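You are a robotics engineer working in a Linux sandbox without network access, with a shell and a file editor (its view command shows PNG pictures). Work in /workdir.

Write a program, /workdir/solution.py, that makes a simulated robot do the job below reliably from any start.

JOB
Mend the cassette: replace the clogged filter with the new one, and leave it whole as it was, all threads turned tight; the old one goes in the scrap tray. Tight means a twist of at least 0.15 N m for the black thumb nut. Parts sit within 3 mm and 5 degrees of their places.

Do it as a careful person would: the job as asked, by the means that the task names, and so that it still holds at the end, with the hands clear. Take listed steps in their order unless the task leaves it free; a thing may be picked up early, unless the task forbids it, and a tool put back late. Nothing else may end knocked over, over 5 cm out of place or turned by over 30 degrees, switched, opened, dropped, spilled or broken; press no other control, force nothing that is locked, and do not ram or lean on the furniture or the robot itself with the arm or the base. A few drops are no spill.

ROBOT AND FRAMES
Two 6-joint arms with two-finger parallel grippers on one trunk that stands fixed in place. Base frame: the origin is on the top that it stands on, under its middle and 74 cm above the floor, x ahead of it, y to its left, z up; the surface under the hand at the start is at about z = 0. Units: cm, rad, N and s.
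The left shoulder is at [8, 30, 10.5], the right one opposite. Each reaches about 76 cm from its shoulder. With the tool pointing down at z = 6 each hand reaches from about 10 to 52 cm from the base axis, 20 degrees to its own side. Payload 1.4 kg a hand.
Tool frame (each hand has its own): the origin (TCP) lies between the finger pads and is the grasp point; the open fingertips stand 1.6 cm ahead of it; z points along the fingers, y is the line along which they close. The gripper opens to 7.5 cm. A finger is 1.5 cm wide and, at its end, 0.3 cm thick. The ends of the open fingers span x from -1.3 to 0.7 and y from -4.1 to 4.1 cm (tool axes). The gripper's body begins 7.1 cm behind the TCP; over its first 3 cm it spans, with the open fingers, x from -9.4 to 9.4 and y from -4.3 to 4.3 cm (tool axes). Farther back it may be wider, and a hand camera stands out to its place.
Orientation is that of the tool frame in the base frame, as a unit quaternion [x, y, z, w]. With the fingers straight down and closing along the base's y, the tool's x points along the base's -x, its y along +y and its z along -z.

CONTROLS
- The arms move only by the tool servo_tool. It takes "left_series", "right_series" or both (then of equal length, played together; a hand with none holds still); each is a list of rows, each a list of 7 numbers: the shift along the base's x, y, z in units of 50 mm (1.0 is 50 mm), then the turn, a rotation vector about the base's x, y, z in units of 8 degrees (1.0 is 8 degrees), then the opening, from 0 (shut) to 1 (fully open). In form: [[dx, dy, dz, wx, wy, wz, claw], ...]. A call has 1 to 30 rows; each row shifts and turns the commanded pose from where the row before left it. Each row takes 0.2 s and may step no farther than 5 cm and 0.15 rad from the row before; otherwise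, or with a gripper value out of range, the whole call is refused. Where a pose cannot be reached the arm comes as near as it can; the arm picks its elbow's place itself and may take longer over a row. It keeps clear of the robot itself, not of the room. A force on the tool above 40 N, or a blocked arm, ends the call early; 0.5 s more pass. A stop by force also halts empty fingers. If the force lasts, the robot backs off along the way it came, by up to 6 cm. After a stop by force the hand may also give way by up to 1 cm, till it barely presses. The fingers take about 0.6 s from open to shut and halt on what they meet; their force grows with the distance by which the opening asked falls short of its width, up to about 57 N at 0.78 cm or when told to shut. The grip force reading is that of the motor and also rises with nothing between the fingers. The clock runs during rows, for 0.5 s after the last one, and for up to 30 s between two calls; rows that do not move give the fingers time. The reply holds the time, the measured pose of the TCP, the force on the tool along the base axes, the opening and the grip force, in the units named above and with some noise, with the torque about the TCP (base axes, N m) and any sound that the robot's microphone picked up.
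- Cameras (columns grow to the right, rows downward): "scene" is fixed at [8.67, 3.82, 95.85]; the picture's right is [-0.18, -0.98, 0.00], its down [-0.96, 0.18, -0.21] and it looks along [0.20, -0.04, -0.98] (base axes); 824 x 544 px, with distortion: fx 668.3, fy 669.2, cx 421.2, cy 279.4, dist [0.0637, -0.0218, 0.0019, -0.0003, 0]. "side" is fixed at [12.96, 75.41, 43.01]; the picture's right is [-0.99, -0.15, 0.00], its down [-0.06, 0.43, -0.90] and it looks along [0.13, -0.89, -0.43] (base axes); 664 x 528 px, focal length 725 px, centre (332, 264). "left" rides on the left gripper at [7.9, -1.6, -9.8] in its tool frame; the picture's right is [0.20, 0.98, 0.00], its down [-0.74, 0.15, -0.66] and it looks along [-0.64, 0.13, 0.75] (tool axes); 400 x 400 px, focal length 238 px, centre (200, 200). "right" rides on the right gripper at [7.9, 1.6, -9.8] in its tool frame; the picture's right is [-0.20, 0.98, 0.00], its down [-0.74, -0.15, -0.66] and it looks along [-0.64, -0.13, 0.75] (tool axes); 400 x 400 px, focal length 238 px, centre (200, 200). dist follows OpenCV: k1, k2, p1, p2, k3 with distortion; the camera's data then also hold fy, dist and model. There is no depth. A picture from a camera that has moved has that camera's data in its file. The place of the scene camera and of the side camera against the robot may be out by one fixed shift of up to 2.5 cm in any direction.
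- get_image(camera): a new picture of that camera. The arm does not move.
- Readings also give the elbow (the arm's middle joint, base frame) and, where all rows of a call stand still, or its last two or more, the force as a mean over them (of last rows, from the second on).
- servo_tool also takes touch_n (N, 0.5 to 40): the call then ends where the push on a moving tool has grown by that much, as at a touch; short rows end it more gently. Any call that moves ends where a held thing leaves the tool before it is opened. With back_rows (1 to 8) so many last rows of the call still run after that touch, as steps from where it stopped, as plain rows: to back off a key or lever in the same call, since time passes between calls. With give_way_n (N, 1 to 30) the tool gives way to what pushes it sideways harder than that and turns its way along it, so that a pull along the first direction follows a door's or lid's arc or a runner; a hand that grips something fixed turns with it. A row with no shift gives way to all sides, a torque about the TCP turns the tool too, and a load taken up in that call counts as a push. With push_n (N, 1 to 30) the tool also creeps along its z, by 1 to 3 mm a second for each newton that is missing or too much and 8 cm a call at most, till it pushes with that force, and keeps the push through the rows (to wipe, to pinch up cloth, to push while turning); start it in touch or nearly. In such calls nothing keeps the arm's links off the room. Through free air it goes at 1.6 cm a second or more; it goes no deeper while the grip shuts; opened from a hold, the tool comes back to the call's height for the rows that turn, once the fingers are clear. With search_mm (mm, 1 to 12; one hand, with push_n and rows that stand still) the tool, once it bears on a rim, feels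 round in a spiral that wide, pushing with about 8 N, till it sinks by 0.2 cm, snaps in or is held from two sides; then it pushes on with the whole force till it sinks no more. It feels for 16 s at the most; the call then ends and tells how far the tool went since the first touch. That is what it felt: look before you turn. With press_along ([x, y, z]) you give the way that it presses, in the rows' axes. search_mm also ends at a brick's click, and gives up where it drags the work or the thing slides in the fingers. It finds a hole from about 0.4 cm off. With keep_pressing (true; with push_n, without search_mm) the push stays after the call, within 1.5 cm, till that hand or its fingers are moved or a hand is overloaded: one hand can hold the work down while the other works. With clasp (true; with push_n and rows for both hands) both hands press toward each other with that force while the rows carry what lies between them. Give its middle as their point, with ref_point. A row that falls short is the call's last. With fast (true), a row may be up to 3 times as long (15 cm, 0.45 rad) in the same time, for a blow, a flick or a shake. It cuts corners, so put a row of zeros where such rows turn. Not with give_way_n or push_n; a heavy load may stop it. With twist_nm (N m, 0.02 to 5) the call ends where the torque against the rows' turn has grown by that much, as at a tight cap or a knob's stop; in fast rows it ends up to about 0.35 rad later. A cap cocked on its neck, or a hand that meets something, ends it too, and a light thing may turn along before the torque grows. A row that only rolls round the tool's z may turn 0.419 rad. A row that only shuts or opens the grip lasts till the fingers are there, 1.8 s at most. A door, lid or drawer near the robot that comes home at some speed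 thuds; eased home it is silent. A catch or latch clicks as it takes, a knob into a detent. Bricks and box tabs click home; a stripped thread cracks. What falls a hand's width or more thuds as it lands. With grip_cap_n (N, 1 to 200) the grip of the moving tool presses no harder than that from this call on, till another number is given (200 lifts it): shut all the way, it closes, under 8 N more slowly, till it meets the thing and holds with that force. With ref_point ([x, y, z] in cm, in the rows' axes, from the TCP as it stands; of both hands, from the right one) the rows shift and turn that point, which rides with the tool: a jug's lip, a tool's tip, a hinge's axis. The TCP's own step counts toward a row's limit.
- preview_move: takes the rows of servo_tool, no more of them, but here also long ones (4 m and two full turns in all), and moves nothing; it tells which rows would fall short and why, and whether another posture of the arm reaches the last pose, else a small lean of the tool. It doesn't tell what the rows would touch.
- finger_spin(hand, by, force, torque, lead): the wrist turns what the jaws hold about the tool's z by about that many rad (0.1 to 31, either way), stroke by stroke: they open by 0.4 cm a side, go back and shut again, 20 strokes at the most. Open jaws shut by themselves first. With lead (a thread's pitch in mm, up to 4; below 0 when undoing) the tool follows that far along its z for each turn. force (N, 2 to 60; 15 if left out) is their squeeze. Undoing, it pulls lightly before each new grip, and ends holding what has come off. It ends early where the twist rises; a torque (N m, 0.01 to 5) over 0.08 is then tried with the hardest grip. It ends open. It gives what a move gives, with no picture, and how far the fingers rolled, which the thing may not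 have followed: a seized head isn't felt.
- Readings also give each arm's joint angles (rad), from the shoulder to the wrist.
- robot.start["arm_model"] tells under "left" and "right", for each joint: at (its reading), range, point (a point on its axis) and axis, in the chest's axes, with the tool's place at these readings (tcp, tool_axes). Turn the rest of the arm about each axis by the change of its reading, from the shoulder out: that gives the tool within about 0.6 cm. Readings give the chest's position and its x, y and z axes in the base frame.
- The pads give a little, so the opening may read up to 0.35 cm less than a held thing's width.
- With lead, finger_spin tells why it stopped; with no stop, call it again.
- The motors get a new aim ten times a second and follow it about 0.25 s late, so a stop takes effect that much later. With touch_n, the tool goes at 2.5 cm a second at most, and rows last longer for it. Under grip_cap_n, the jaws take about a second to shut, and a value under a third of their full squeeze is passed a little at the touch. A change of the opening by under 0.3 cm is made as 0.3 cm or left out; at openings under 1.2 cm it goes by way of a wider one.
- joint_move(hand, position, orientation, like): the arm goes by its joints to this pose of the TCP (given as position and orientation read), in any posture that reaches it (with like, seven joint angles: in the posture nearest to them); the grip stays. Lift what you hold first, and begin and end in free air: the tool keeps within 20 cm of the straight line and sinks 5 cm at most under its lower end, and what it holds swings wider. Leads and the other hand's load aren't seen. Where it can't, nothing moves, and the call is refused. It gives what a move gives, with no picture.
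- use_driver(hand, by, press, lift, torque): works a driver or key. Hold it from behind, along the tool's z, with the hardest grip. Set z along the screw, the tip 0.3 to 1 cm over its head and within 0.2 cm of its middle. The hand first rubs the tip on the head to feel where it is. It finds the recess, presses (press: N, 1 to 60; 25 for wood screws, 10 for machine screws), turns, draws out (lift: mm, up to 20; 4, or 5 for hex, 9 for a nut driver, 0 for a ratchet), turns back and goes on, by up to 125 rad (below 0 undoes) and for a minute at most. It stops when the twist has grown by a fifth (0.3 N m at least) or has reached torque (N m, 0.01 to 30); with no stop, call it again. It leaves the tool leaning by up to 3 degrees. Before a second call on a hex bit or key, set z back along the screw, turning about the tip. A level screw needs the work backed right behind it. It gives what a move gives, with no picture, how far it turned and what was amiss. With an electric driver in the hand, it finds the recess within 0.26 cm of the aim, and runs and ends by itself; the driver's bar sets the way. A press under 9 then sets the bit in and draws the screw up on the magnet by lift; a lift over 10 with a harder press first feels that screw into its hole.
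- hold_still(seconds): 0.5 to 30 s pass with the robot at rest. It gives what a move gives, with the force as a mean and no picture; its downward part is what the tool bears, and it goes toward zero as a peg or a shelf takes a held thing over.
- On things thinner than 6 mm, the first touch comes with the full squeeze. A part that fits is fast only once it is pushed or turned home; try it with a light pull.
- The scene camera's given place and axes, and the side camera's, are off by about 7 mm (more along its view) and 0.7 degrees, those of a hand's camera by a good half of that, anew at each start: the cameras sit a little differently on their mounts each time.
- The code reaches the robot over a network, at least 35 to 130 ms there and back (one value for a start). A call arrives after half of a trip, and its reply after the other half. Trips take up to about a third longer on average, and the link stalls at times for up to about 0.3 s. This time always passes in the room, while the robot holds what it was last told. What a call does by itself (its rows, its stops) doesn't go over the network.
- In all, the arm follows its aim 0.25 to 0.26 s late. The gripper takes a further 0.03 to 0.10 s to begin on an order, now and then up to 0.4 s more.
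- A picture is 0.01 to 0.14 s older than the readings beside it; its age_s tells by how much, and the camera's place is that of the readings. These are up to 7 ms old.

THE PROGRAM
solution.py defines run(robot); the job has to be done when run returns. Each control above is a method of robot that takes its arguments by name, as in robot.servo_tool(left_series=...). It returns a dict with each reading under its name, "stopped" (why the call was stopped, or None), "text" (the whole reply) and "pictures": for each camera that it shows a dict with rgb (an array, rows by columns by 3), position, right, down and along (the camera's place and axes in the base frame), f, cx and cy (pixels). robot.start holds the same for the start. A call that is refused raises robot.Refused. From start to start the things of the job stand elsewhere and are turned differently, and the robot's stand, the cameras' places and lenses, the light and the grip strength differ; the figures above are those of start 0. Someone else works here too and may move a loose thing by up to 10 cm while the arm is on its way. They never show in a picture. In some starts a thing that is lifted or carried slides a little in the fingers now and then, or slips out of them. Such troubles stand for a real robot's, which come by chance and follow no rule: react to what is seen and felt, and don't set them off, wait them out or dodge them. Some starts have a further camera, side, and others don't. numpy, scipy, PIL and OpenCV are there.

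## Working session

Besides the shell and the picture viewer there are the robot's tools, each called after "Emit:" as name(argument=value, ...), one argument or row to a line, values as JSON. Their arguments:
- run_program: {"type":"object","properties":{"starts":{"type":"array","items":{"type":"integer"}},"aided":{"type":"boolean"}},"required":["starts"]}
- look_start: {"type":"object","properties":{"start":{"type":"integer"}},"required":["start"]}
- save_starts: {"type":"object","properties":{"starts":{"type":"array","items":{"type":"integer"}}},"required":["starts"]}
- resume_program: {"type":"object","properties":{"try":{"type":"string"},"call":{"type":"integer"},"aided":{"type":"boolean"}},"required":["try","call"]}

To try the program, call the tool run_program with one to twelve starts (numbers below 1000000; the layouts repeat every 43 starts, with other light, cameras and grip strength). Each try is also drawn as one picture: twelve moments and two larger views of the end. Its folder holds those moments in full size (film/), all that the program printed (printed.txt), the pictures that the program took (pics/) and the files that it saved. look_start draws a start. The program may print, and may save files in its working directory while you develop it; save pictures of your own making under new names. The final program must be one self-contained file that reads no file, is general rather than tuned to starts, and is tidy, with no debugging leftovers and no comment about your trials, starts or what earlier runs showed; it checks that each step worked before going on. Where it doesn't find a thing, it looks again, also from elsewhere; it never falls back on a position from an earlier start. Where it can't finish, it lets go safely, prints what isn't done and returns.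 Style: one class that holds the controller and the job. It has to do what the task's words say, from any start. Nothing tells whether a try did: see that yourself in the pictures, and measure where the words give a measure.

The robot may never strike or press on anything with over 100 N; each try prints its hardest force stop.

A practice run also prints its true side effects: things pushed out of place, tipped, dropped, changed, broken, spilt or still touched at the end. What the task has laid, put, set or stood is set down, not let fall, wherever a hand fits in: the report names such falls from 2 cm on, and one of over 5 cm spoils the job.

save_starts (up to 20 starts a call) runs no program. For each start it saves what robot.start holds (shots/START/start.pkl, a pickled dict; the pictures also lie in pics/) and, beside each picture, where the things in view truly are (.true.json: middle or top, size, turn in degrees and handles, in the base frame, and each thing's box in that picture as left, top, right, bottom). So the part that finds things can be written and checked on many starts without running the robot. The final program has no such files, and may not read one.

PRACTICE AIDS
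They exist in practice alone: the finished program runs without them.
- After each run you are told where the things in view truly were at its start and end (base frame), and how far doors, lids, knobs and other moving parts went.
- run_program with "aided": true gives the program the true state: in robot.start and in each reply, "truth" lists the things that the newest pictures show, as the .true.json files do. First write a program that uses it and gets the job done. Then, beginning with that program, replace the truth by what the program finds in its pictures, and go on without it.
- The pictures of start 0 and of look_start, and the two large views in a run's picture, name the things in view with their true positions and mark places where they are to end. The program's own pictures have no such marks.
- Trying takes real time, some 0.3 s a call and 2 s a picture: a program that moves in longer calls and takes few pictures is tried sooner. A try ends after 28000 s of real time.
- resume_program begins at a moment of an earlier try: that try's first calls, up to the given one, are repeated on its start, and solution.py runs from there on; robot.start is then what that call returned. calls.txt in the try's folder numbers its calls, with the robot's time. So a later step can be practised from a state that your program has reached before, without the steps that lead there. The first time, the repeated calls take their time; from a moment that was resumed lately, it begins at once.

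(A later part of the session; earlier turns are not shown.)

View /workdir/runs/056_start195/film.png

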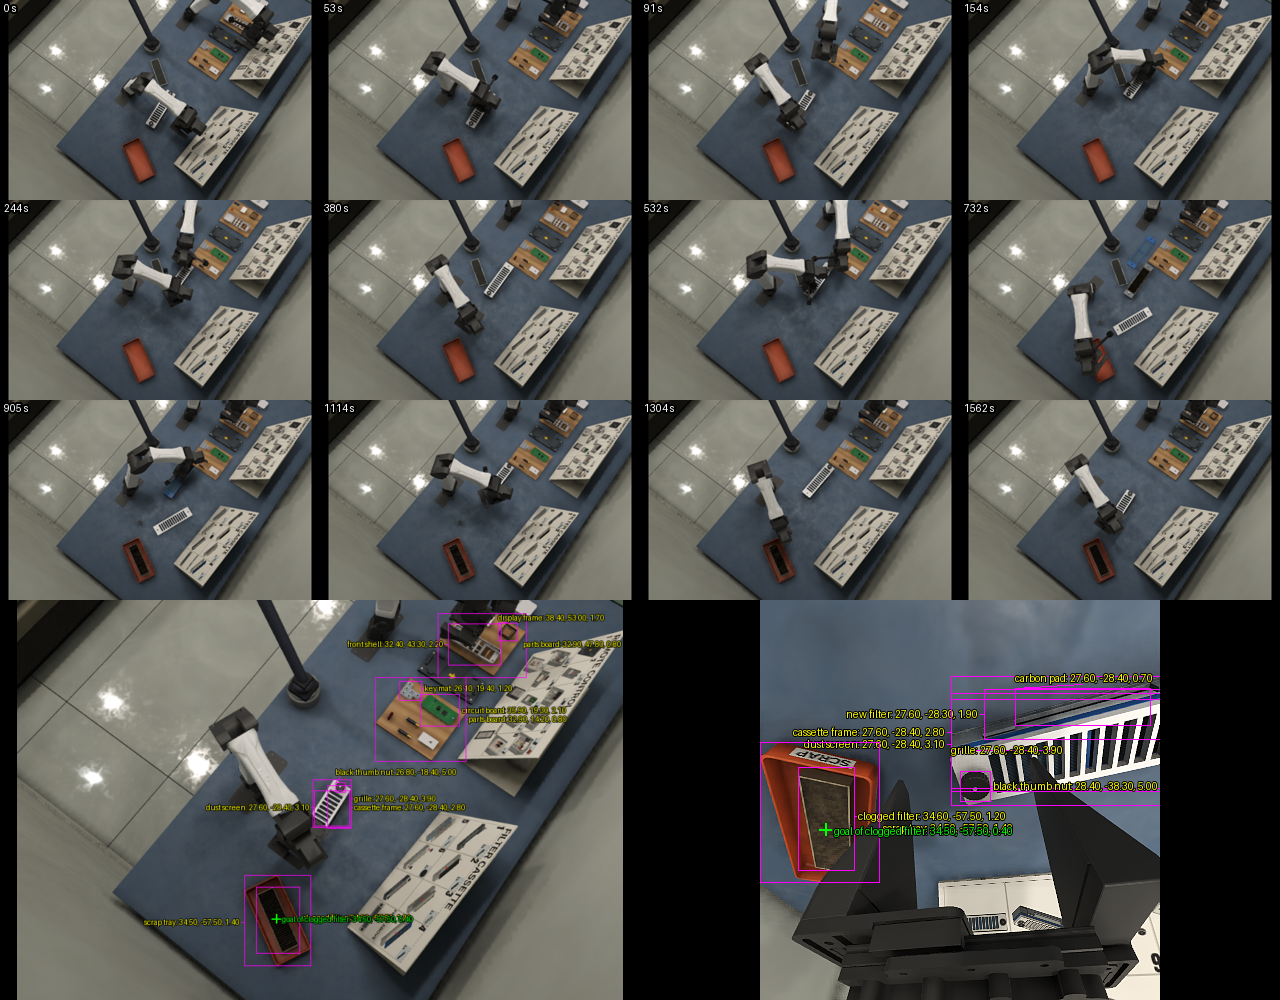

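View /workdir/runs/056_start186/film.png

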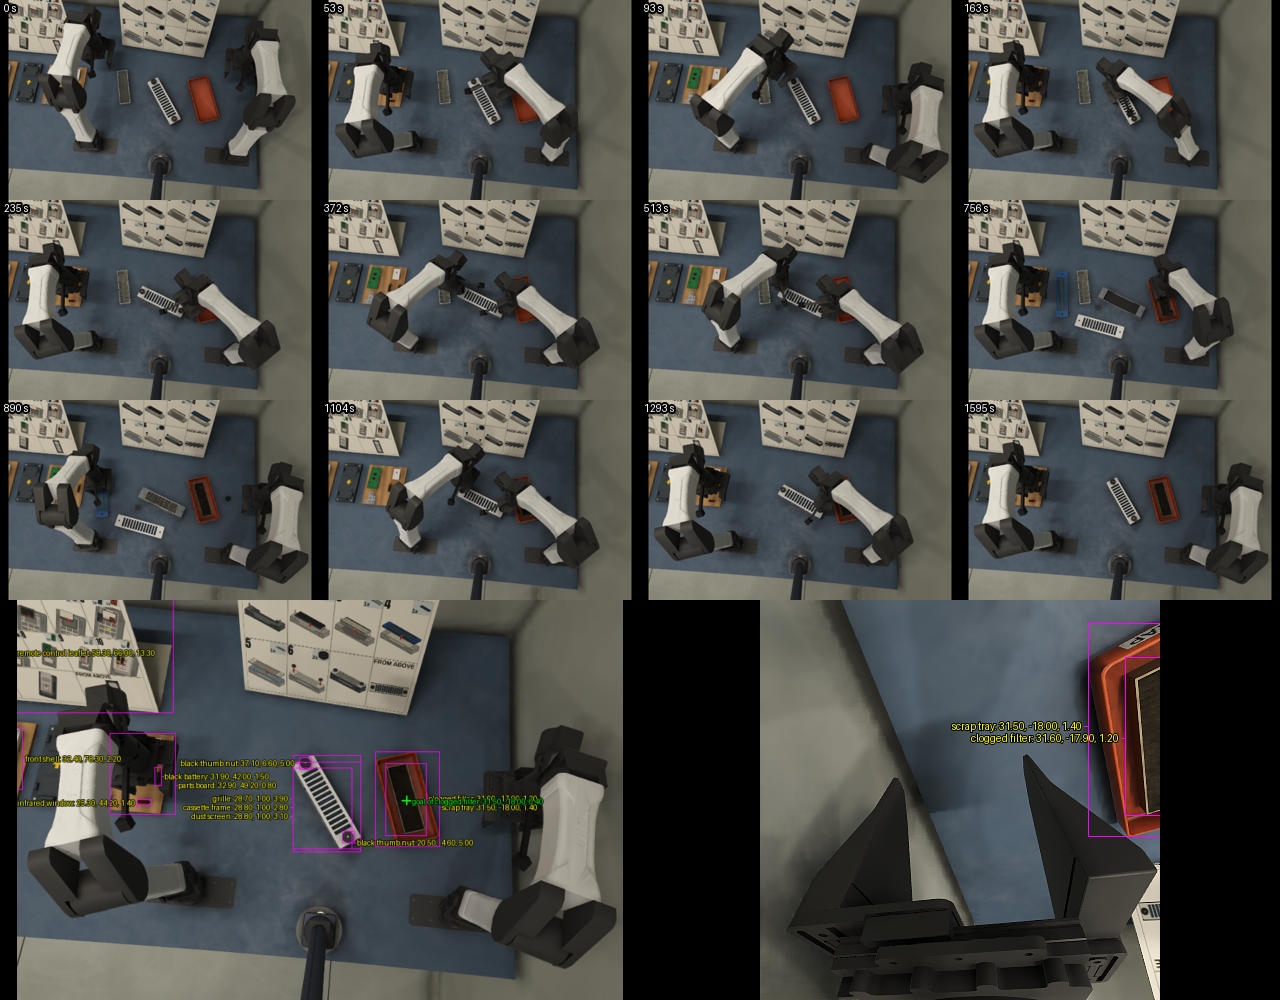

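```bash
cd /workdir && ls runs/056_start195 && head -c 1500 runs/056_start195/calls.txt && echo ... && grep -n "finger_spin" runs/056_start195/calls.txt | tail -8
```

```text
calls.txt
film
film.png
pics
printed.txt
solution.py
1 2.7 s servo_tool
2 5.7 s servo_tool
3 5.7 s get_image
4 8.6 s servo_tool
5 8.6 s get_image
6 11.1 s servo_tool
7 11.2 s get_image
8 13.6 s servo_tool
9 13.7 s get_image
10 15.9 s servo_tool
11 16.0 s get_image
12 19.4 s servo_tool
13 19.5 s get_image
14 22.0 s servo_tool
15 22.0 s get_image
16 25.9 s servo_tool
17 25.9 s get_image
18 28.8 s servo_tool
19 32.4 s servo_tool
20 32.4 s get_image
21 35.3 s servo_tool
22 35.4 s get_image
23 38.2 s servo_tool
24 38.2 s get_image
25 40.9 s servo_tool
26 41.0 s get_image
27 44.9 s servo_tool
28 45.0 s get_image
29 46.7 s servo_tool
30 46.8 s get_image
31 53.5 s servo_tool
32 54.5 s servo_tool
33 54.5 s get_image
34 59.4 s servo_tool
35 59.4 s get_image
36 63.3 s servo_tool
37 63.4 s get_image
38 65.9 s servo_tool
39 66.0 s get_image
40 68.2 s servo_tool
41 68.2 s get_image
42 70.4 s servo_tool
43 70.5 s get_image
44 72.5 s servo_tool
45 72.5 s get_image
46 75.9 s servo_tool
47 76.0 s get_image
48 78.2 s servo_tool
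49 78.2 s get_image
50 81.8 s servo_tool
51 81.9 s get_image
52 84.5 s servo_tool
53 88.0 s servo_tool
54 88.1 s get_image
55 90.7 s servo_tool
56 90.8 s get_image
57 92.9 s servo_tool
58 93.0 s get_image
59 95.3 s servo_tool
60 95.3 s get_image
61 97.3 s servo_tool
62 97.4 s get_image
63 100.6 s servo_tool
64 100.6 s get_image
65 102.8 s servo_tool
66 102.8 s get_image
67 106.4 s servo_tool
68 106.5 s get_image
69 110.2 s servo_tool
70 114.3 s servo_tool
71 114.4 s get_image
72 114.7 s get_image
73 124.1 s servo_tool
74 1...
```

Emit:
run_program(
  starts=[196,197,198,199,200,201,202,203,204,205,206,207],
  aided=false,
)

```text
start 196: the program ran to its end; ended at 1535 s after 745 calls; force stops 0; side effects: none; picture: runs/057_start196/film.png
truly, at the start (base frame, cm): cassette frame middle [35.5, 11.0, 2.8], turned -88.0 degrees; carbon pad middle [35.5, 11.0, 0.7], turned -88.0 degrees; new filter middle [19.6, 8.1, 0.8], turned -158.0 degrees; dust screen middle [35.5, 11.0, 3.1], turned -88.0 degrees; grille middle [35.5, 11.0, 3.9], turned -88.0 degrees; black thumb nut middle [35.2, 21.0, 5.0], turned -88.0 degrees; black thumb nut middle [35.8, 1.0, 5.0], turned -88.0 degrees; clogged filter middle [35.5, 11.0, 1.9], turned -88.0 degrees; scrap tray top [31.8, -14.4, 0.4], turned 90.0 degrees; battery lid middle [38.7, 39.2, 1.7], turned -90.0 degrees; black battery middle [31.9, 37.0, 1.5], turned -90.0 degrees; black battery middle [31.9, 41.4, 1.5], turned -90.0 degrees; parts board middle [32.9, 44.2, 0.8], turned -90.0 degrees; scrap tray middle [31.8, -14.4, 1.4], turned 90.0 degrees; circuit board middle [35.9, 49.3, 2.1], turned -92.0 degrees; key mat middle [26.1, 49.4, 1.2], turned -90.0 degrees
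truly, at the end (base frame, cm): cassette frame middle [35.4, 10.7, 2.8], turned -89.0 degrees; carbon pad middle [35.4, 10.7, 0.7], turned -89.0 degrees; new filter middle [35.4, 10.7, 1.9], turned 91.0 degrees; dust screen middle [35.4, 10.8, 3.1], turned -89.0 degrees; grille middle [35.4, 10.8, 3.9], turned -89.0 degrees; black thumb nut middle [35.2, 20.7, 5.0], turned -125.0 degrees; black thumb nut middle [35.5, 0.7, 5.0], turned 55.0 degrees; clogged filter middle [31.9, -14.5, 1.2], turned 180.0 degrees; scrap tray top [31.8, -14.4, 0.4], turned 90.0 degrees; infrared window middle [25.3, 39.2, 1.4], turned -87.0 degrees; black battery middle [31.9, 41.4, 1.5], turned -90.0 degrees; parts board middle [32.9, 44.2, 0.8], turned -90.0 degrees; key mat middle [26.1, 49.4, 1.2], turned -90.0 degrees; scrap tray middle [31.8, -14.4, 1.4], turned 90.0 degrees; remote control leaflet middle [58.3, 61.0, 13.3], turned -90.0 degrees; parts board middle [32.9, 77.8, 0.8], turned -90.0 degrees
Done: find the cassette, the new filter and the tray.
Done: bring the cassette between the hands.
Done: take off the left nut.
Done: take off the right nut.
Trying again: a place is out of the left hand's reach.
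Done: take off the grille.
Done: take off the screen.
Done: put the clogged filter in the scrap tray.
Done: put in the new filter.
Done: put in the screen.
Done: put in the grille.
Done: tighten the left nut.
Done: tighten the right nut.
Done: put the cassette back in its place.

start 197: the program ran to its end; ended at 1516 s after 729 calls; force stops 0; side effects: none; picture: runs/057_start197/film.png
truly, at the start (base frame, cm): cassette frame middle [30.2, -5.8, 2.8], turned -15.0 degrees; carbon pad middle [30.2, -5.8, 0.7], turned -15.0 degrees; new filter middle [19.7, 19.9, 0.8], turned 123.0 degrees; dust screen middle [30.2, -5.8, 3.1], turned -15.0 degrees; grille middle [30.2, -5.8, 3.9], turned -15.0 degrees; black thumb nut middle [20.5, -3.3, 5.0], turned -15.0 degrees; black thumb nut middle [39.9, -8.4, 5.0], turned -15.0 degrees; clogged filter middle [30.2, -5.8, 1.9], turned -15.0 degrees; scrap tray top [40.2, -27.0, 0.4], turned -73.0 degrees; scrap tray middle [40.2, -27.0, 1.4], turned -73.0 degrees; battery lid middle [38.7, 39.2, 1.7], turned -90.0 degrees; black battery middle [31.9, 37.0, 1.5], turned -90.0 degrees; black battery middle [31.9, 41.4, 1.5], turned -90.0 degrees; parts board middle [32.9, 44.2, 0.8], turned -90.0 degrees; infrared window middle [25.3, 39.2, 1.4], turned -87.0 degrees; circuit board middle [35.9, 49.3, 2.1], turned -92.0 degrees
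truly, at the end (base frame, cm): cassette frame middle [30.1, -6.1, 2.8], turned -15.0 degrees; carbon pad middle [30.1, -6.0, 0.7], turned -15.0 degrees; new filter middle [30.1, -6.0, 1.9], turned 165.0 degrees; dust screen middle [30.1, -6.1, 3.1], turned -15.0 degrees; grille middle [30.2, -6.0, 3.9], turned -15.0 degrees; black thumb nut middle [20.5, -3.5, 5.0], turned -68.0 degrees; black thumb nut middle [39.8, -8.7, 5.0], turned -85.0 degrees; clogged filter middle [40.4, -26.8, 1.2], turned -163.0 degrees; scrap tray top [40.2, -27.0, 0.4], turned -73.0 degrees; infrared window middle [25.3, 39.2, 1.4], turned -87.0 degrees; black battery middle [31.9, 37.0, 1.5], turned -90.0 degrees; black battery middle [31.9, 41.4, 1.5], turned -90.0 degrees; key mat middle [26.1, 49.4, 1.2], turned -90.0 degrees; parts board middle [32.9, 44.2, 0.8], turned -90.0 degrees; battery lid middle [38.7, 39.2, 1.7], turned -90.0 degrees; circuit board middle [35.9, 49.3, 2.1], turned -92.0 degrees
Done: find the cassette, the new filter and the tray.
Done: bring the cassette between the hands.
Done: take off the left nut.
Done: take off the right nut.
Done: take off the grille.
Done: take off the screen.
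Done: put the clogged filter in the scrap tray.
Done: put in the new filter.
Done: put in the screen.
Done: put in the grille.
Done: tighten the left nut.
Done: tighten the right nut.
Done: put the cassette back in its place.

start 198: the program ran to its end; ended at 1381 s after 699 calls; force stops 0; side effects: none; picture: runs/057_start198/film.png
truly, at the start (base frame, cm): cassette frame middle [40.3, 3.8, 2.8], turned -62.0 degrees; carbon pad middle [40.3, 3.8, 0.7], turned -62.0 degrees; new filter middle [26.8, 15.7, 0.8], turned 91.0 degrees; dust screen middle [40.3, 3.8, 3.1], turned -62.0 degrees; grille middle [40.3, 3.8, 3.9], turned -62.0 degrees; black thumb nut middle [35.6, 12.6, 5.0], turned -62.0 degrees; black thumb nut middle [45.1, -5.0, 5.0], turned -62.0 degrees; clogged filter middle [40.3, 3.8, 1.9], turned -62.0 degrees; scrap tray top [15.3, -2.0, 0.4], turned -170.0 degrees; battery lid middle [38.7, 39.2, 1.7], turned -90.0 degrees; black battery middle [31.9, 37.0, 1.5], turned -90.0 degrees; black battery middle [31.9, 41.4, 1.5], turned -90.0 degrees; parts board middle [32.9, 44.2, 0.8], turned -90.0 degrees; infrared window middle [25.3, 39.2, 1.4], turned -87.0 degrees; circuit board middle [35.9, 49.3, 2.1], turned -92.0 degrees; key mat middle [26.1, 49.4, 1.2], turned -90.0 degrees
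truly, at the end (base frame, cm): cassette frame middle [40.3, 3.2, 2.8], turned -63.0 degrees; carbon pad middle [40.3, 3.2, 0.7], turned -63.0 degrees; new filter middle [40.3, 3.1, 1.9], turned 117.0 degrees; dust screen middle [40.3, 3.2, 3.1], turned -63.0 degrees; grille middle [40.3, 3.2, 3.9], turned -63.0 degrees; black thumb nut middle [35.7, 12.1, 5.0], turned 81.0 degrees; black thumb nut middle [44.8, -5.8, 5.0], turned 143.0 degrees; clogged filter middle [15.2, -1.9, 1.2], turned -81.0 degrees; scrap tray top [15.3, -2.0, 0.4], turned -170.0 degrees; infrared window middle [25.3, 39.2, 1.4], turned -87.0 degrees; black battery middle [31.9, 37.0, 1.5], turned -90.0 degrees; black battery middle [31.9, 41.4, 1.5], turned -90.0 degrees; parts board middle [32.9, 44.2, 0.8], turned -90.0 degrees; battery lid middle [38.7, 39.2, 1.7], turned -90.0 degrees; remote control leaflet middle [58.3, 61.0, 13.3], turned -90.0 degrees; scrap tray middle [15.3, -2.0, 1.4], turned -170.0 degrees
Done: find the cassette, the new filter and the tray.
Done: bring the cassette between the hands.
Done: take off the left nut.
Done: take off the right nut.
Done: take off the grille.
Done: take off the screen.
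Done: put the clogged filter in the scrap tray.
Done: put in the new filter.
Done: put in the screen.
Done: put in the grille.
Trying again: the left nut was not where it had been.
Done: tighten the left nut.
Done: tighten the right nut.
Done: put the cassette back in its place.

start 199: the program ran to its end; ended at 1436 s after 707 calls; force stops 0; side effects: none; picture: runs/057_start199/film.png
truly, at the start (base frame, cm): cassette frame middle [39.5, -5.4, 2.8], turned -126.0 degrees; carbon pad middle [39.5, -5.4, 0.7], turned -126.0 degrees; new filter middle [19.5, 18.8, 0.8], turned 114.0 degrees; dust screen middle [39.5, -5.4, 3.1], turned -126.0 degrees; grille middle [39.5, -5.4, 3.9], turned -126.0 degrees; black thumb nut middle [45.3, 2.7, 5.0], turned -126.0 degrees; black thumb nut middle [33.6, -13.5, 5.0], turned -126.0 degrees; clogged filter middle [39.5, -5.4, 1.9], turned -126.0 degrees; scrap tray top [31.2, -28.0, 0.4], turned -111.0 degrees; scrap tray middle [31.2, -28.0, 1.4], turned -111.0 degrees; battery lid middle [38.7, 39.2, 1.7], turned -90.0 degrees; black battery middle [31.9, 37.0, 1.5], turned -90.0 degrees; black battery middle [31.9, 41.4, 1.5], turned -90.0 degrees; parts board middle [32.9, 44.2, 0.8], turned -90.0 degrees; circuit board middle [35.9, 49.3, 2.1], turned -92.0 degrees; key mat middle [26.1, 49.4, 1.2], turned -90.0 degrees
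truly, at the end (base frame, cm): cassette frame middle [39.5, -5.1, 2.8], turned -126.0 degrees; carbon pad middle [39.5, -5.1, 0.7], turned -127.0 degrees; new filter middle [39.5, -5.1, 1.9], turned 54.0 degrees; dust screen middle [39.6, -5.2, 3.1], turned -126.0 degrees; grille middle [39.5, -5.2, 3.9], turned -126.0 degrees; black thumb nut middle [45.4, 2.9, 5.0], turned 154.0 degrees; black thumb nut middle [33.6, -13.2, 5.0], turned 75.0 degrees; clogged filter middle [31.3, -28.2, 1.2], turned 159.0 degrees; scrap tray top [31.2, -28.0, 0.4], turned -111.0 degrees; infrared window middle [25.3, 39.2, 1.4], turned -87.0 degrees; black battery middle [31.9, 37.0, 1.5], turned -90.0 degrees; black battery middle [31.9, 41.4, 1.5], turned -90.0 degrees; scrap tray middle [31.2, -28.0, 1.4], turned -111.0 degrees; parts board middle [32.9, 44.2, 0.8], turned -90.0 degrees; battery lid middle [38.7, 39.2, 1.7], turned -90.0 degrees; front shell middle [32.4, 73.3, 2.2], turned -89.0 degrees
Done: find the cassette, the new filter and the tray.
Done: bring the cassette between the hands.
Done: take off the left nut.
Done: take off the right nut.
Done: take off the grille.
Done: take off the screen.
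Done: put the clogged filter in the scrap tray.
Done: put in the new filter.
Done: put in the screen.
Done: put in the grille.
Done: tighten the left nut.
Done: tighten the right nut.
Done: put the cassette back in its place.

start 200: the program ran to its end; ended at 1448 s after 710 calls; force stops 0; side effects: none; picture: runs/057_start200/film.png
truly, at the start (base frame, cm): cassette frame middle [18.7, -1.2, 2.8], turned -35.0 degrees; carbon pad middle [18.7, -1.2, 0.7], turned -35.0 degrees; new filter middle [25.3, 22.8, 0.8], turned 16.0 degrees; dust screen middle [18.7, -1.2, 3.1], turned -35.0 degrees; grille middle [18.7, -1.2, 3.9], turned -35.0 degrees; black thumb nut middle [10.5, 4.6, 5.0], turned -35.0 degrees; black thumb nut middle [26.8, -7.0, 5.0], turned -35.0 degrees; clogged filter middle [18.7, -1.2, 1.9], turned -35.0 degrees; scrap tray top [25.2, -21.3, 0.4], turned -100.0 degrees; scrap tray middle [25.2, -21.3, 1.4], turned -100.0 degrees; battery lid middle [28.7, 44.2, 1.7], turned -90.0 degrees; black battery middle [21.9, 42.0, 1.5], turned -90.0 degrees; black battery middle [21.9, 46.4, 1.5], turned -90.0 degrees; parts board middle [22.9, 49.2, 0.8], turned -90.0 degrees; filter cassette leaflet middle [53.4, 3.1, 13.3], turned -91.0 degrees; circuit board middle [25.9, 54.3, 2.1], turned -92.0 degrees
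truly, at the end (base frame, cm): cassette frame middle [18.8, -1.5, 2.8], turned -36.0 degrees; carbon pad middle [18.8, -1.5, 0.7], turned -36.0 degrees; new filter middle [18.8, -1.5, 1.9], turned -36.0 degrees; dust screen middle [18.8, -1.5, 3.1], turned -37.0 degrees; grille middle [18.8, -1.5, 3.9], turned -37.0 degrees; black thumb nut middle [10.7, 4.4, 5.0], turned -99.0 degrees; black thumb nut middle [26.9, -7.5, 5.0], turned -106.0 degrees; clogged filter middle [25.5, -21.4, 1.2], turned 170.0 degrees; scrap tray top [25.2, -21.3, 0.4], turned -100.0 degrees; black battery middle [21.9, 42.0, 1.5], turned -90.0 degrees; battery lid middle [28.7, 44.2, 1.7], turned -90.0 degrees; black battery middle [21.9, 46.4, 1.5], turned -90.0 degrees; infrared window middle [15.3, 44.2, 1.4], turned -87.0 degrees; parts board middle [22.9, 49.2, 0.8], turned -90.0 degrees; scrap tray middle [25.2, -21.3, 1.4], turned -100.0 degrees; circuit board middle [25.9, 54.3, 2.1], turned -92.0 degrees
Done: find the cassette, the new filter and the tray.
Done: bring the cassette between the hands.
Done: take off the left nut.
Done: take off the right nut.
Done: take off the grille.
Done: take off the screen.
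Done: put the clogged filter in the scrap tray.
Done: put in the new filter.
Done: put in the screen.
Done: put in the grille.
Done: tighten the left nut.
Done: tighten the right nut.
Done: put the cassette back in its place.

start 201: the program ran to its end; ended at 1433 s after 715 calls; force stops 0; side effects: none; picture: runs/057_start201/film.png
truly, at the start (base frame, cm): cassette frame middle [36.9, 7.0, 2.8], turned -153.0 degrees; carbon pad middle [36.9, 7.0, 0.7], turned -153.0 degrees; new filter middle [41.4, 24.7, 0.8], turned 164.0 degrees; dust screen middle [36.9, 7.0, 3.1], turned -153.0 degrees; grille middle [36.9, 7.0, 3.9], turned -153.0 degrees; black thumb nut middle [45.8, 11.5, 5.0], turned -153.0 degrees; black thumb nut middle [27.9, 2.5, 5.0], turned -153.0 degrees; clogged filter middle [36.9, 7.0, 1.9], turned -153.0 degrees; battery lid middle [38.7, 39.2, 1.7], turned -90.0 degrees; black battery middle [31.9, 37.0, 1.5], turned -90.0 degrees; scrap tray middle [30.2, -23.9, 1.4], turned -97.0 degrees; black battery middle [31.9, 41.4, 1.5], turned -90.0 degrees; parts board middle [32.9, 44.2, 0.8], turned -90.0 degrees; infrared window middle [25.3, 39.2, 1.4], turned -87.0 degrees; circuit board middle [35.9, 49.3, 2.1], turned -92.0 degrees; key mat middle [26.1, 49.4, 1.2], turned -90.0 degrees
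truly, at the end (base frame, cm): cassette frame middle [37.0, 6.9, 2.8], turned -153.0 degrees; carbon pad middle [37.0, 6.9, 0.7], turned -153.0 degrees; new filter middle [37.0, 6.9, 1.9], turned 27.0 degrees; dust screen middle [36.9, 6.9, 3.1], turned -153.0 degrees; grille middle [37.0, 6.9, 3.9], turned -153.0 degrees; black thumb nut middle [45.9, 11.4, 5.0], turned 120.0 degrees; black thumb nut middle [28.0, 2.4, 5.0], turned 19.0 degrees; clogged filter middle [29.9, -23.8, 1.2], turned 173.0 degrees; scrap tray top [30.2, -23.9, 0.4], turned -97.0 degrees; infrared window middle [25.3, 39.2, 1.4], turned -87.0 degrees; black battery middle [31.9, 37.0, 1.5], turned -90.0 degrees; black battery middle [31.9, 41.4, 1.5], turned -90.0 degrees; parts board middle [32.9, 44.2, 0.8], turned -90.0 degrees; key mat middle [26.1, 49.4, 1.2], turned -90.0 degrees; battery lid middle [38.7, 39.2, 1.7], turned -90.0 degrees; circuit board middle [35.9, 49.3, 2.1], turned -92.0 degrees
Done: find the cassette, the new filter and the tray.
Done: bring the cassette between the hands.
Done: take off the left nut.
Done: take off the right nut.
Done: take off the grille.
Done: take off the screen.
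Done: put the clogged filter in the scrap tray.
Done: put in the new filter.
Done: put in the screen.
Done: put in the grille.
Done: tighten the left nut.
Done: tighten the right nut.
Done: put the cassette back in its place.

start 202: the program ran to its end; ended at 1523 s after 749 calls; force stops 0; side effects: none; picture: runs/057_start202/film.png
truly, at the start (base frame, cm): cassette frame middle [27.9, -5.9, 2.8], turned -139.0 degrees; carbon pad middle [27.9, -5.9, 0.7], turned -139.0 degrees; new filter middle [24.7, 11.2, 0.8], turned -24.0 degrees; dust screen middle [27.9, -5.9, 3.1], turned -139.0 degrees; grille middle [27.9, -5.9, 3.9], turned -139.0 degrees; black thumb nut middle [35.4, 0.6, 5.0], turned -139.0 degrees; black thumb nut middle [20.3, -12.5, 5.0], turned -139.0 degrees; clogged filter middle [27.9, -5.9, 1.9], turned -139.0 degrees; scrap tray top [35.8, -26.5, 0.4], turned -69.0 degrees; scrap tray middle [35.8, -26.5, 1.4], turned -69.0 degrees; battery lid middle [38.7, 39.2, 1.7], turned -90.0 degrees; black battery middle [31.9, 37.0, 1.5], turned -90.0 degrees; black battery middle [31.9, 41.4, 1.5], turned -90.0 degrees; parts board middle [32.9, 44.2, 0.8], turned -90.0 degrees; infrared window middle [25.3, 39.2, 1.4], turned -87.0 degrees; circuit board middle [35.9, 49.3, 2.1], turned -92.0 degrees
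truly, at the end (base frame, cm): cassette frame middle [27.7, -5.5, 2.8], turned -139.0 degrees; carbon pad middle [27.8, -5.6, 0.7], turned -139.0 degrees; new filter middle [27.7, -5.6, 1.9], turned -139.0 degrees; dust screen middle [27.7, -5.6, 3.1], turned -139.0 degrees; grille middle [27.7, -5.6, 3.9], turned -139.0 degrees; black thumb nut middle [35.3, 1.0, 5.0], turned 107.0 degrees; black thumb nut middle [20.2, -12.1, 5.0], turned 99.0 degrees; clogged filter middle [36.1, -26.6, 1.2], turned -158.0 degrees; scrap tray top [35.8, -26.5, 0.4], turned -69.0 degrees; infrared window middle [25.3, 39.2, 1.4], turned -87.0 degrees; black battery middle [31.9, 37.0, 1.5], turned -90.0 degrees; black battery middle [31.9, 41.4, 1.5], turned -90.0 degrees; parts board middle [32.9, 44.2, 0.8], turned -90.0 degrees; key mat middle [26.1, 49.4, 1.2], turned -90.0 degrees; battery lid middle [38.7, 39.2, 1.7], turned -90.0 degrees; circuit board middle [35.9, 49.3, 2.1], turned -92.0 degrees
Done: find the cassette, the new filter and the tray.
Done: bring the cassette between the hands.
Done: take off the left nut.
Done: take off the right nut.
Done: take off the grille.
Trying again: the screen slipped out of the right hand.
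Done: take off the screen.
Done: put the clogged filter in the scrap tray.
Done: put in the new filter.
Done: put in the screen.
Done: put in the grille.
Done: tighten the left nut.
Done: tighten the right nut.
Done: put the cassette back in its place.

start 203: the program ran to its end; ended at 1398 s after 718 calls; force stops 0; side effects: none; picture: runs/057_start203/film.png
truly, at the start (base frame, cm): cassette frame middle [26.7, 5.0, 2.8], turned -40.0 degrees; carbon pad middle [26.7, 5.0, 0.7], turned -40.0 degrees; new filter middle [24.5, 25.6, 0.8], turned -35.0 degrees; dust screen middle [26.7, 5.0, 3.1], turned -40.0 degrees; grille middle [26.7, 5.0, 3.9], turned -40.0 degrees; black thumb nut middle [19.0, 11.4, 5.0], turned -40.0 degrees; black thumb nut middle [34.4, -1.4, 5.0], turned -40.0 degrees; clogged filter middle [26.7, 5.0, 1.9], turned -40.0 degrees; scrap tray top [28.2, -19.3, 0.4], turned 55.0 degrees; battery lid middle [38.7, 39.2, 1.7], turned -90.0 degrees; black battery middle [31.9, 37.0, 1.5], turned -90.0 degrees; black battery middle [31.9, 41.4, 1.5], turned -90.0 degrees; scrap tray middle [28.2, -19.3, 1.4], turned 55.0 degrees; parts board middle [32.9, 44.2, 0.8], turned -90.0 degrees; infrared window middle [25.3, 39.2, 1.4], turned -87.0 degrees; circuit board middle [35.9, 49.3, 2.1], turned -92.0 degrees
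truly, at the end (base frame, cm): cassette frame middle [26.6, 4.8, 2.8], turned -40.0 degrees; carbon pad middle [26.6, 4.8, 0.7], turned -41.0 degrees; new filter middle [26.6, 4.7, 1.9], turned -41.0 degrees; dust screen middle [26.6, 4.8, 3.1], turned -41.0 degrees; grille middle [26.6, 4.8, 3.9], turned -41.0 degrees; black thumb nut middle [19.0, 11.3, 5.0], turned -104.0 degrees; black thumb nut middle [34.2, -1.7, 5.0], turned -105.0 degrees; clogged filter middle [28.1, -19.2, 1.2], turned 145.0 degrees; scrap tray top [28.2, -19.3, 0.4], turned 55.0 degrees; infrared window middle [25.3, 39.2, 1.4], turned -87.0 degrees; black battery middle [31.9, 37.0, 1.5], turned -90.0 degrees; black battery middle [31.9, 41.4, 1.5], turned -90.0 degrees; key mat middle [26.1, 49.4, 1.2], turned -90.0 degrees; parts board middle [32.9, 44.2, 0.8], turned -90.0 degrees; battery lid middle [38.7, 39.2, 1.7], turned -90.0 degrees; circuit board middle [35.9, 49.3, 2.1], turned -92.0 degrees
Done: find the cassette, the new filter and the tray.
Done: bring the cassette between the hands.
Done: take off the left nut.
Done: take off the right nut.
Done: take off the grille.
Done: take off the screen.
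Done: put the clogged filter in the scrap tray.
Done: put in the new filter.
Done: put in the screen.
Done: put in the grille.
Done: tighten the left nut.
Done: tighten the right nut.
Done: put the cassette back in its place.

start 204: the program ran to its end; ended at 1482 s after 727 calls; force stops 0; side effects: none; picture: runs/057_start204/film.png
truly, at the start (base frame, cm): cassette frame middle [23.9, -5.0, 2.8], turned -126.0 degrees; carbon pad middle [23.9, -5.0, 0.7], turned -126.0 degrees; new filter middle [34.1, 17.9, 0.8], turned 178.0 degrees; dust screen middle [23.9, -5.0, 3.1], turned -126.0 degrees; grille middle [23.9, -5.0, 3.9], turned -126.0 degrees; black thumb nut middle [29.9, 3.1, 5.0], turned -126.0 degrees; black thumb nut middle [18.0, -13.0, 5.0], turned -126.0 degrees; clogged filter middle [23.9, -5.0, 1.9], turned -126.0 degrees; scrap tray top [34.8, -24.5, 0.4], turned -86.0 degrees; scrap tray middle [34.8, -24.5, 1.4], turned -86.0 degrees; battery lid middle [38.7, 39.2, 1.7], turned -90.0 degrees; black battery middle [31.9, 37.0, 1.5], turned -90.0 degrees; black battery middle [31.9, 41.4, 1.5], turned -90.0 degrees; parts board middle [32.9, 44.2, 0.8], turned -90.0 degrees; infrared window middle [25.3, 39.2, 1.4], turned -87.0 degrees; circuit board middle [35.9, 49.3, 2.1], turned -92.0 degrees
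truly, at the end (base frame, cm): cassette frame middle [23.9, -4.8, 2.8], turned -125.0 degrees; carbon pad middle [23.9, -4.8, 0.7], turned -125.0 degrees; new filter middle [23.9, -4.8, 1.9], turned 55.0 degrees; dust screen middle [23.9, -4.8, 3.1], turned -125.0 degrees; grille middle [23.9, -4.8, 3.9], turned -125.0 degrees; black thumb nut middle [29.6, 3.4, 5.0], turned 103.0 degrees; black thumb nut middle [18.1, -12.9, 5.0], turned 138.0 degrees; clogged filter middle [34.7, -24.3, 1.2], turned -176.0 degrees; scrap tray top [34.8, -24.5, 0.4], turned -86.0 degrees; infrared window middle [25.3, 39.2, 1.4], turned -87.0 degrees; black battery middle [31.9, 37.0, 1.5], turned -90.0 degrees; black battery middle [31.9, 41.4, 1.5], turned -90.0 degrees; parts board middle [32.9, 44.2, 0.8], turned -90.0 degrees; key mat middle [26.1, 49.4, 1.2], turned -90.0 degrees; battery lid middle [38.7, 39.2, 1.7], turned -90.0 degrees; circuit board middle [35.9, 49.3, 2.1], turned -92.0 degrees
Done: find the cassette, the new filter and the tray.
Done: bring the cassette between the hands.
Done: take off the left nut.
Done: take off the right nut.
Done: take off the grille.
Done: take off the screen.
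Done: put the clogged filter in the scrap tray.
Done: put in the new filter.
Done: put in the screen.
Done: put in the grille.
Done: tighten the left nut.
Done: tighten the right nut.
Done: put the cassette back in its place.

start 205: the program ran to its end; ended at 1396 s after 691 calls; force stops 0; side effects: none; picture: runs/057_start205/film.png
truly, at the start (base frame, cm): cassette frame middle [29.3, -1.6, 2.8], turned -97.0 degrees; carbon pad middle [29.3, -1.6, 0.7], turned -97.0 degrees; new filter middle [27.1, 22.7, 0.8], turned 14.0 degrees; dust screen middle [29.3, -1.6, 3.1], turned -97.0 degrees; grille middle [29.3, -1.6, 3.9], turned -97.0 degrees; black thumb nut middle [30.6, 8.4, 5.0], turned -97.0 degrees; black thumb nut middle [28.0, -11.5, 5.0], turned -97.0 degrees; clogged filter middle [29.3, -1.6, 1.9], turned -97.0 degrees; scrap tray top [29.8, -24.7, 0.4], turned -112.0 degrees; battery lid middle [33.7, 34.2, 1.7], turned -90.0 degrees; scrap tray middle [29.8, -24.7, 1.4], turned -112.0 degrees; black battery middle [26.9, 32.0, 1.5], turned -90.0 degrees; black battery middle [26.9, 36.4, 1.5], turned -90.0 degrees; parts board middle [27.9, 39.2, 0.8], turned -90.0 degrees; circuit board middle [30.9, 44.3, 2.1], turned -92.0 degrees; infrared window middle [20.3, 34.2, 1.4], turned -87.0 degrees
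truly, at the end (base frame, cm): cassette frame middle [29.0, -0.8, 2.8], turned -103.0 degrees; carbon pad middle [29.0, -0.8, 0.7], turned -102.0 degrees; new filter middle [29.0, -0.8, 1.9], turned -102.0 degrees; dust screen middle [29.1, -0.9, 3.1], turned -103.0 degrees; grille middle [29.1, -0.8, 3.9], turned -103.0 degrees; black thumb nut middle [31.2, 9.0, 5.0], turned -165.0 degrees; black thumb nut middle [26.8, -10.6, 5.0], turned 130.0 degrees; clogged filter middle [29.8, -24.8, 1.2], turned 158.0 degrees; scrap tray top [29.8, -24.7, 0.4], turned -112.0 degrees; black battery middle [26.9, 36.4, 1.5], turned -90.0 degrees; parts board middle [27.9, 39.2, 0.8], turned -90.0 degrees; infrared window middle [20.3, 34.2, 1.4], turned -87.0 degrees; key mat middle [21.1, 44.4, 1.2], turned -90.0 degrees; black battery middle [26.9, 32.0, 1.5], turned -90.0 degrees; circuit board middle [30.9, 44.3, 2.1], turned -92.0 degrees; battery lid middle [33.7, 34.2, 1.7], turned -90.0 degrees
Done: find the cassette, the new filter and the tray.
Done: bring the cassette between the hands.
Done: take off the left nut.
Done: take off the right nut.
Done: take off the grille.
Done: take off the screen.
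Done: put the clogged filter in the scrap tray.
Done: put in the new filter.
Done: put in the screen.
Done: put in the grille.
Done: tighten the left nut.
Done: tighten the right nut.
Done: put the cassette back in its place.

start 206: the program ran to its end; ended at 1842 s after 905 calls; force stops 0; side effects: none; picture: runs/057_start206/film.png
truly, at the start (base frame, cm): cassette frame middle [37.7, 5.6, 2.8], turned -101.0 degrees; carbon pad middle [37.7, 5.6, 0.7], turned -101.0 degrees; new filter middle [19.9, 8.9, 0.8], turned 73.0 degrees; dust screen middle [37.7, 5.6, 3.1], turned -101.0 degrees; grille middle [37.7, 5.6, 3.9], turned -101.0 degrees; black thumb nut middle [39.7, 15.4, 5.0], turned -101.0 degrees; black thumb nut middle [35.7, -4.2, 5.0], turned -101.0 degrees; clogged filter middle [37.7, 5.6, 1.9], turned -101.0 degrees; scrap tray top [25.7, -20.2, 0.4], turned -59.0 degrees; battery lid middle [38.7, 39.2, 1.7], turned -90.0 degrees; black battery middle [31.9, 37.0, 1.5], turned -90.0 degrees; black battery middle [31.9, 41.4, 1.5], turned -90.0 degrees; parts board middle [32.9, 44.2, 0.8], turned -90.0 degrees; scrap tray middle [25.7, -20.2, 1.4], turned -59.0 degrees; circuit board middle [35.9, 49.3, 2.1], turned -92.0 degrees; key mat middle [26.1, 49.4, 1.2], turned -90.0 degrees
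truly, at the end (base frame, cm): cassette frame middle [37.4, 5.4, 2.8], turned -102.0 degrees; carbon pad middle [37.4, 5.3, 0.7], turned -102.0 degrees; new filter middle [37.4, 5.4, 1.9], turned 78.0 degrees; dust screen middle [37.4, 5.3, 3.1], turned -102.0 degrees; grille middle [37.4, 5.3, 3.9], turned -102.0 degrees; black thumb nut middle [39.4, 15.2, 5.0], turned 142.0 degrees; black thumb nut middle [35.3, -4.4, 5.0], turned 84.0 degrees; clogged filter middle [25.7, -20.2, 1.2], turned -150.0 degrees; scrap tray top [25.7, -20.3, 0.4], turned -60.0 degrees; infrared window middle [25.3, 39.2, 1.4], turned -87.0 degrees; black battery middle [31.9, 37.0, 1.5], turned -90.0 degrees; black battery middle [31.9, 41.4, 1.5], turned -90.0 degrees; parts board middle [32.9, 44.2, 0.8], turned -90.0 degrees; key mat middle [26.1, 49.4, 1.2], turned -90.0 degrees; battery lid middle [38.7, 39.2, 1.7], turned -90.0 degrees; scrap tray middle [25.7, -20.3, 1.4], turned -60.0 degrees
Done: find the cassette, the new filter and the tray.
Done: bring the cassette between the hands.
Done: take off the left nut.
Done: take off the right nut.
Done: take off the grille.
Trying again: the screen slipped out of the right hand.
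Trying again: the screen slipped out of the right hand.
Done: take off the screen.
Trying again: the clogged filter was not where it had been.
Trying again: the clogged filter was not where it had been.
Trying again: the clogged filter slipped out of the right hand.
Done: put the clogged filter in the scrap tray.
Done: put in the new filter.
Done: put in the screen.
Done: put in the grille.
Done: tighten the left nut.
Done: tighten the right nut.
Done: put the cassette back in its place.

start 207: the program ran to its end; ended at 1502 s after 733 calls; force stops 0; side effects: none; picture: runs/057_start207/film.png
truly, at the start (base frame, cm): cassette frame middle [28.6, -0.4, 2.8], turned -145.0 degrees; carbon pad middle [28.6, -0.4, 0.7], turned -145.0 degrees; new filter middle [13.9, 13.1, 0.8], turned 2.0 degrees; dust screen middle [28.6, -0.4, 3.1], turned -145.0 degrees; grille middle [28.6, -0.4, 3.9], turned -145.0 degrees; black thumb nut middle [36.8, 5.3, 5.0], turned -145.0 degrees; black thumb nut middle [20.3, -6.1, 5.0], turned -145.0 degrees; clogged filter middle [28.6, -0.4, 1.9], turned -145.0 degrees; scrap tray top [25.7, -28.2, 0.4], turned -107.0 degrees; battery lid middle [38.7, 29.2, 1.7], turned -90.0 degrees; black battery middle [31.9, 31.4, 1.5], turned -90.0 degrees; black battery middle [31.9, 27.0, 1.5], turned -90.0 degrees; parts board middle [32.9, 34.2, 0.8], turned -90.0 degrees; circuit board middle [35.9, 39.3, 2.1], turned -92.0 degrees; infrared window middle [25.3, 29.2, 1.4], turned -87.0 degrees; scrap tray middle [25.7, -28.2, 1.4], turned -107.0 degrees
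truly, at the end (base frame, cm): cassette frame middle [28.5, -0.4, 2.8], turned -145.0 degrees; carbon pad middle [28.4, -0.4, 0.7], turned -145.0 degrees; new filter middle [28.4, -0.4, 1.9], turned -145.0 degrees; dust screen middle [28.5, -0.4, 3.1], turned -145.0 degrees; grille middle [28.5, -0.4, 3.9], turned -146.0 degrees; black thumb nut middle [36.7, 5.3, 5.0], turned -177.0 degrees; black thumb nut middle [20.3, -6.1, 5.0], turned 114.0 degrees; clogged filter middle [25.5, -28.2, 1.2], turned 163.0 degrees; scrap tray top [25.7, -28.2, 0.4], turned -107.0 degrees; key mat middle [26.1, 39.4, 1.2], turned -90.0 degrees; infrared window middle [25.3, 29.2, 1.4], turned -87.0 degrees; black battery middle [31.9, 31.4, 1.5], turned -90.0 degrees; parts board middle [32.9, 34.2, 0.8], turned -90.0 degrees; scrap tray middle [25.7, -28.2, 1.4], turned -107.0 degrees; circuit board middle [35.9, 39.3, 2.1], turned -92.0 degrees; black battery middle [31.9, 27.0, 1.5], turned -90.0 degrees
Done: find the cassette, the new filter and the tray.
Done: bring the cassette between the hands.
Done: take off the left nut.
Done: take off the right nut.
Done: take off the grille.
Done: take off the screen.
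Done: put the clogged filter in the scrap tray.
Done: put in the new filter.
Done: put in the screen.
Done: put in the grille.
Done: tighten the left nut.
Done: tighten the right nut.
Done: put the cassette back in its place.
```

View /workdir/runs/057_start206/film.png

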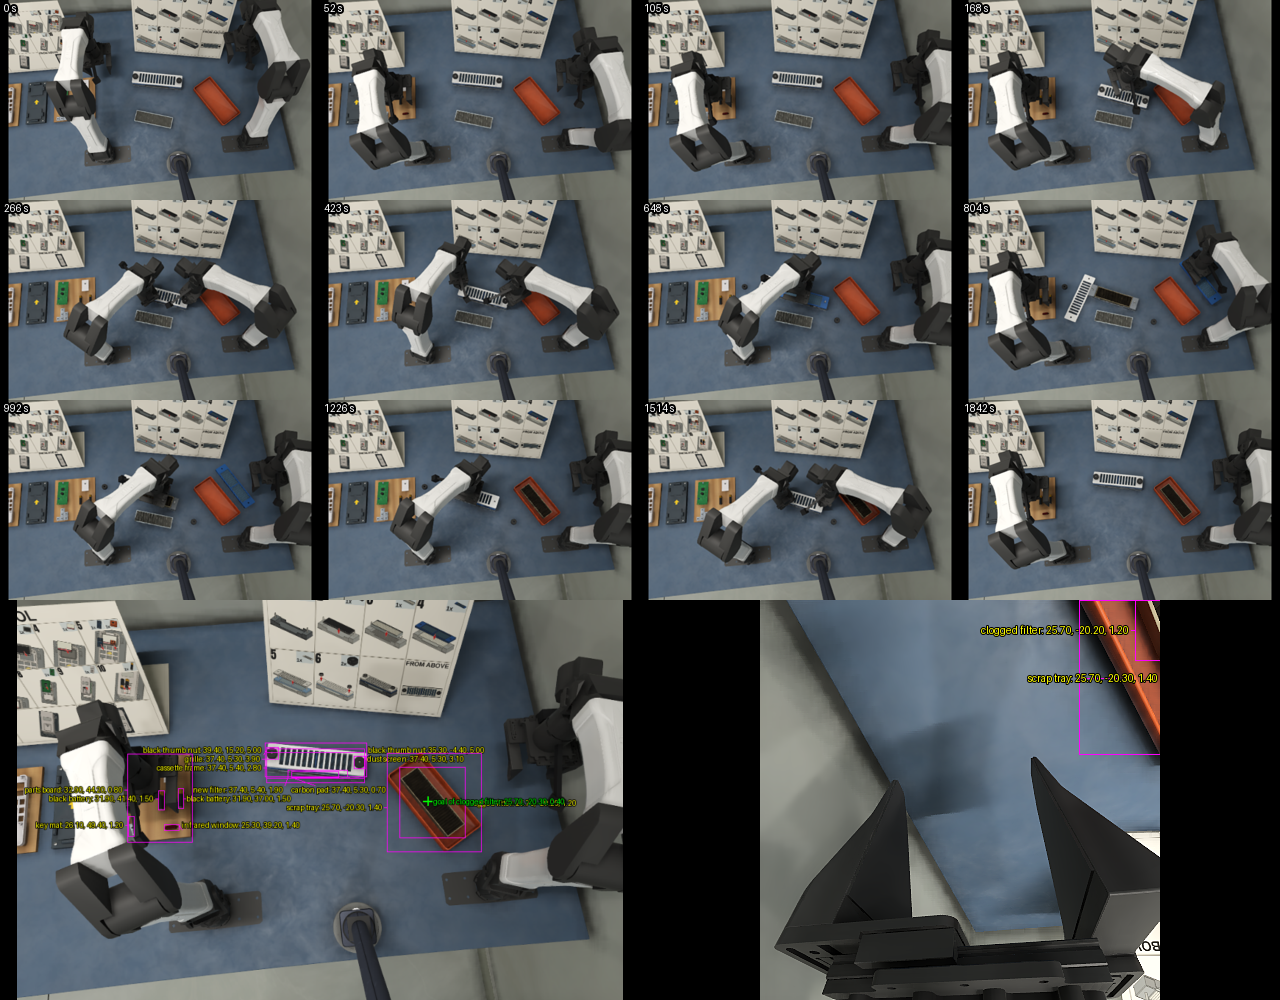

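```bash
cd /workdir && cmp solution.py final_v1.py && echo same; grep -c "Trying again" runs/05[567]_*/printed.txt | grep -v ":0"; grep -h "Trying again" runs/05[567]_*/printed.txt | sort | uniq -c; ls runs/057_start206/pics | grep -v json | wc -l; ls runs/057_start206/pics | grep scene | grep -v json | tr '\n' ' '; ls runs/057_start206/film
```

```text
same
runs/055_start172/printed.txt:1
runs/055_start173/printed.txt:3
runs/055_start175/printed.txt:3
runs/055_start176/printed.txt:3
runs/055_start180/printed.txt:2
runs/055_start183/printed.txt:1
runs/056_start195/printed.txt:2
runs/057_start196/printed.txt:1
runs/057_start198/printed.txt:1
runs/057_start202/printed.txt:1
runs/057_start206/printed.txt:5
      1 Trying again: a place is out of the left hand's reach.
      1 Trying again: the clogged filter slipped out of the right hand.
      2 Trying again: the clogged filter was not where it had been.
      1 Trying again: the grille slipped out of the left hand.
      3 Trying again: the grille slipped out of the right hand.
      1 Trying again: the left nut was not where it had been.
      1 Trying again: the new filter did not go home.
      1 Trying again: the right hand did not get its grip.
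      1 Trying again: the screen did not go home.
      4 Trying again: the screen slipped out of the left hand.
      6 Trying again: the screen slipped out of the right hand.
      1 Trying again: the screen was not where it had been.
163
000_scene.png 00_0s.png
01_52s.png
02_105s.png
03_168s.png
04_266s.png
05_423s.png
06_648s.png
07_804s.png
08_992s.png
09_1226s.png
10_1514s.png
11_1842s.png
```

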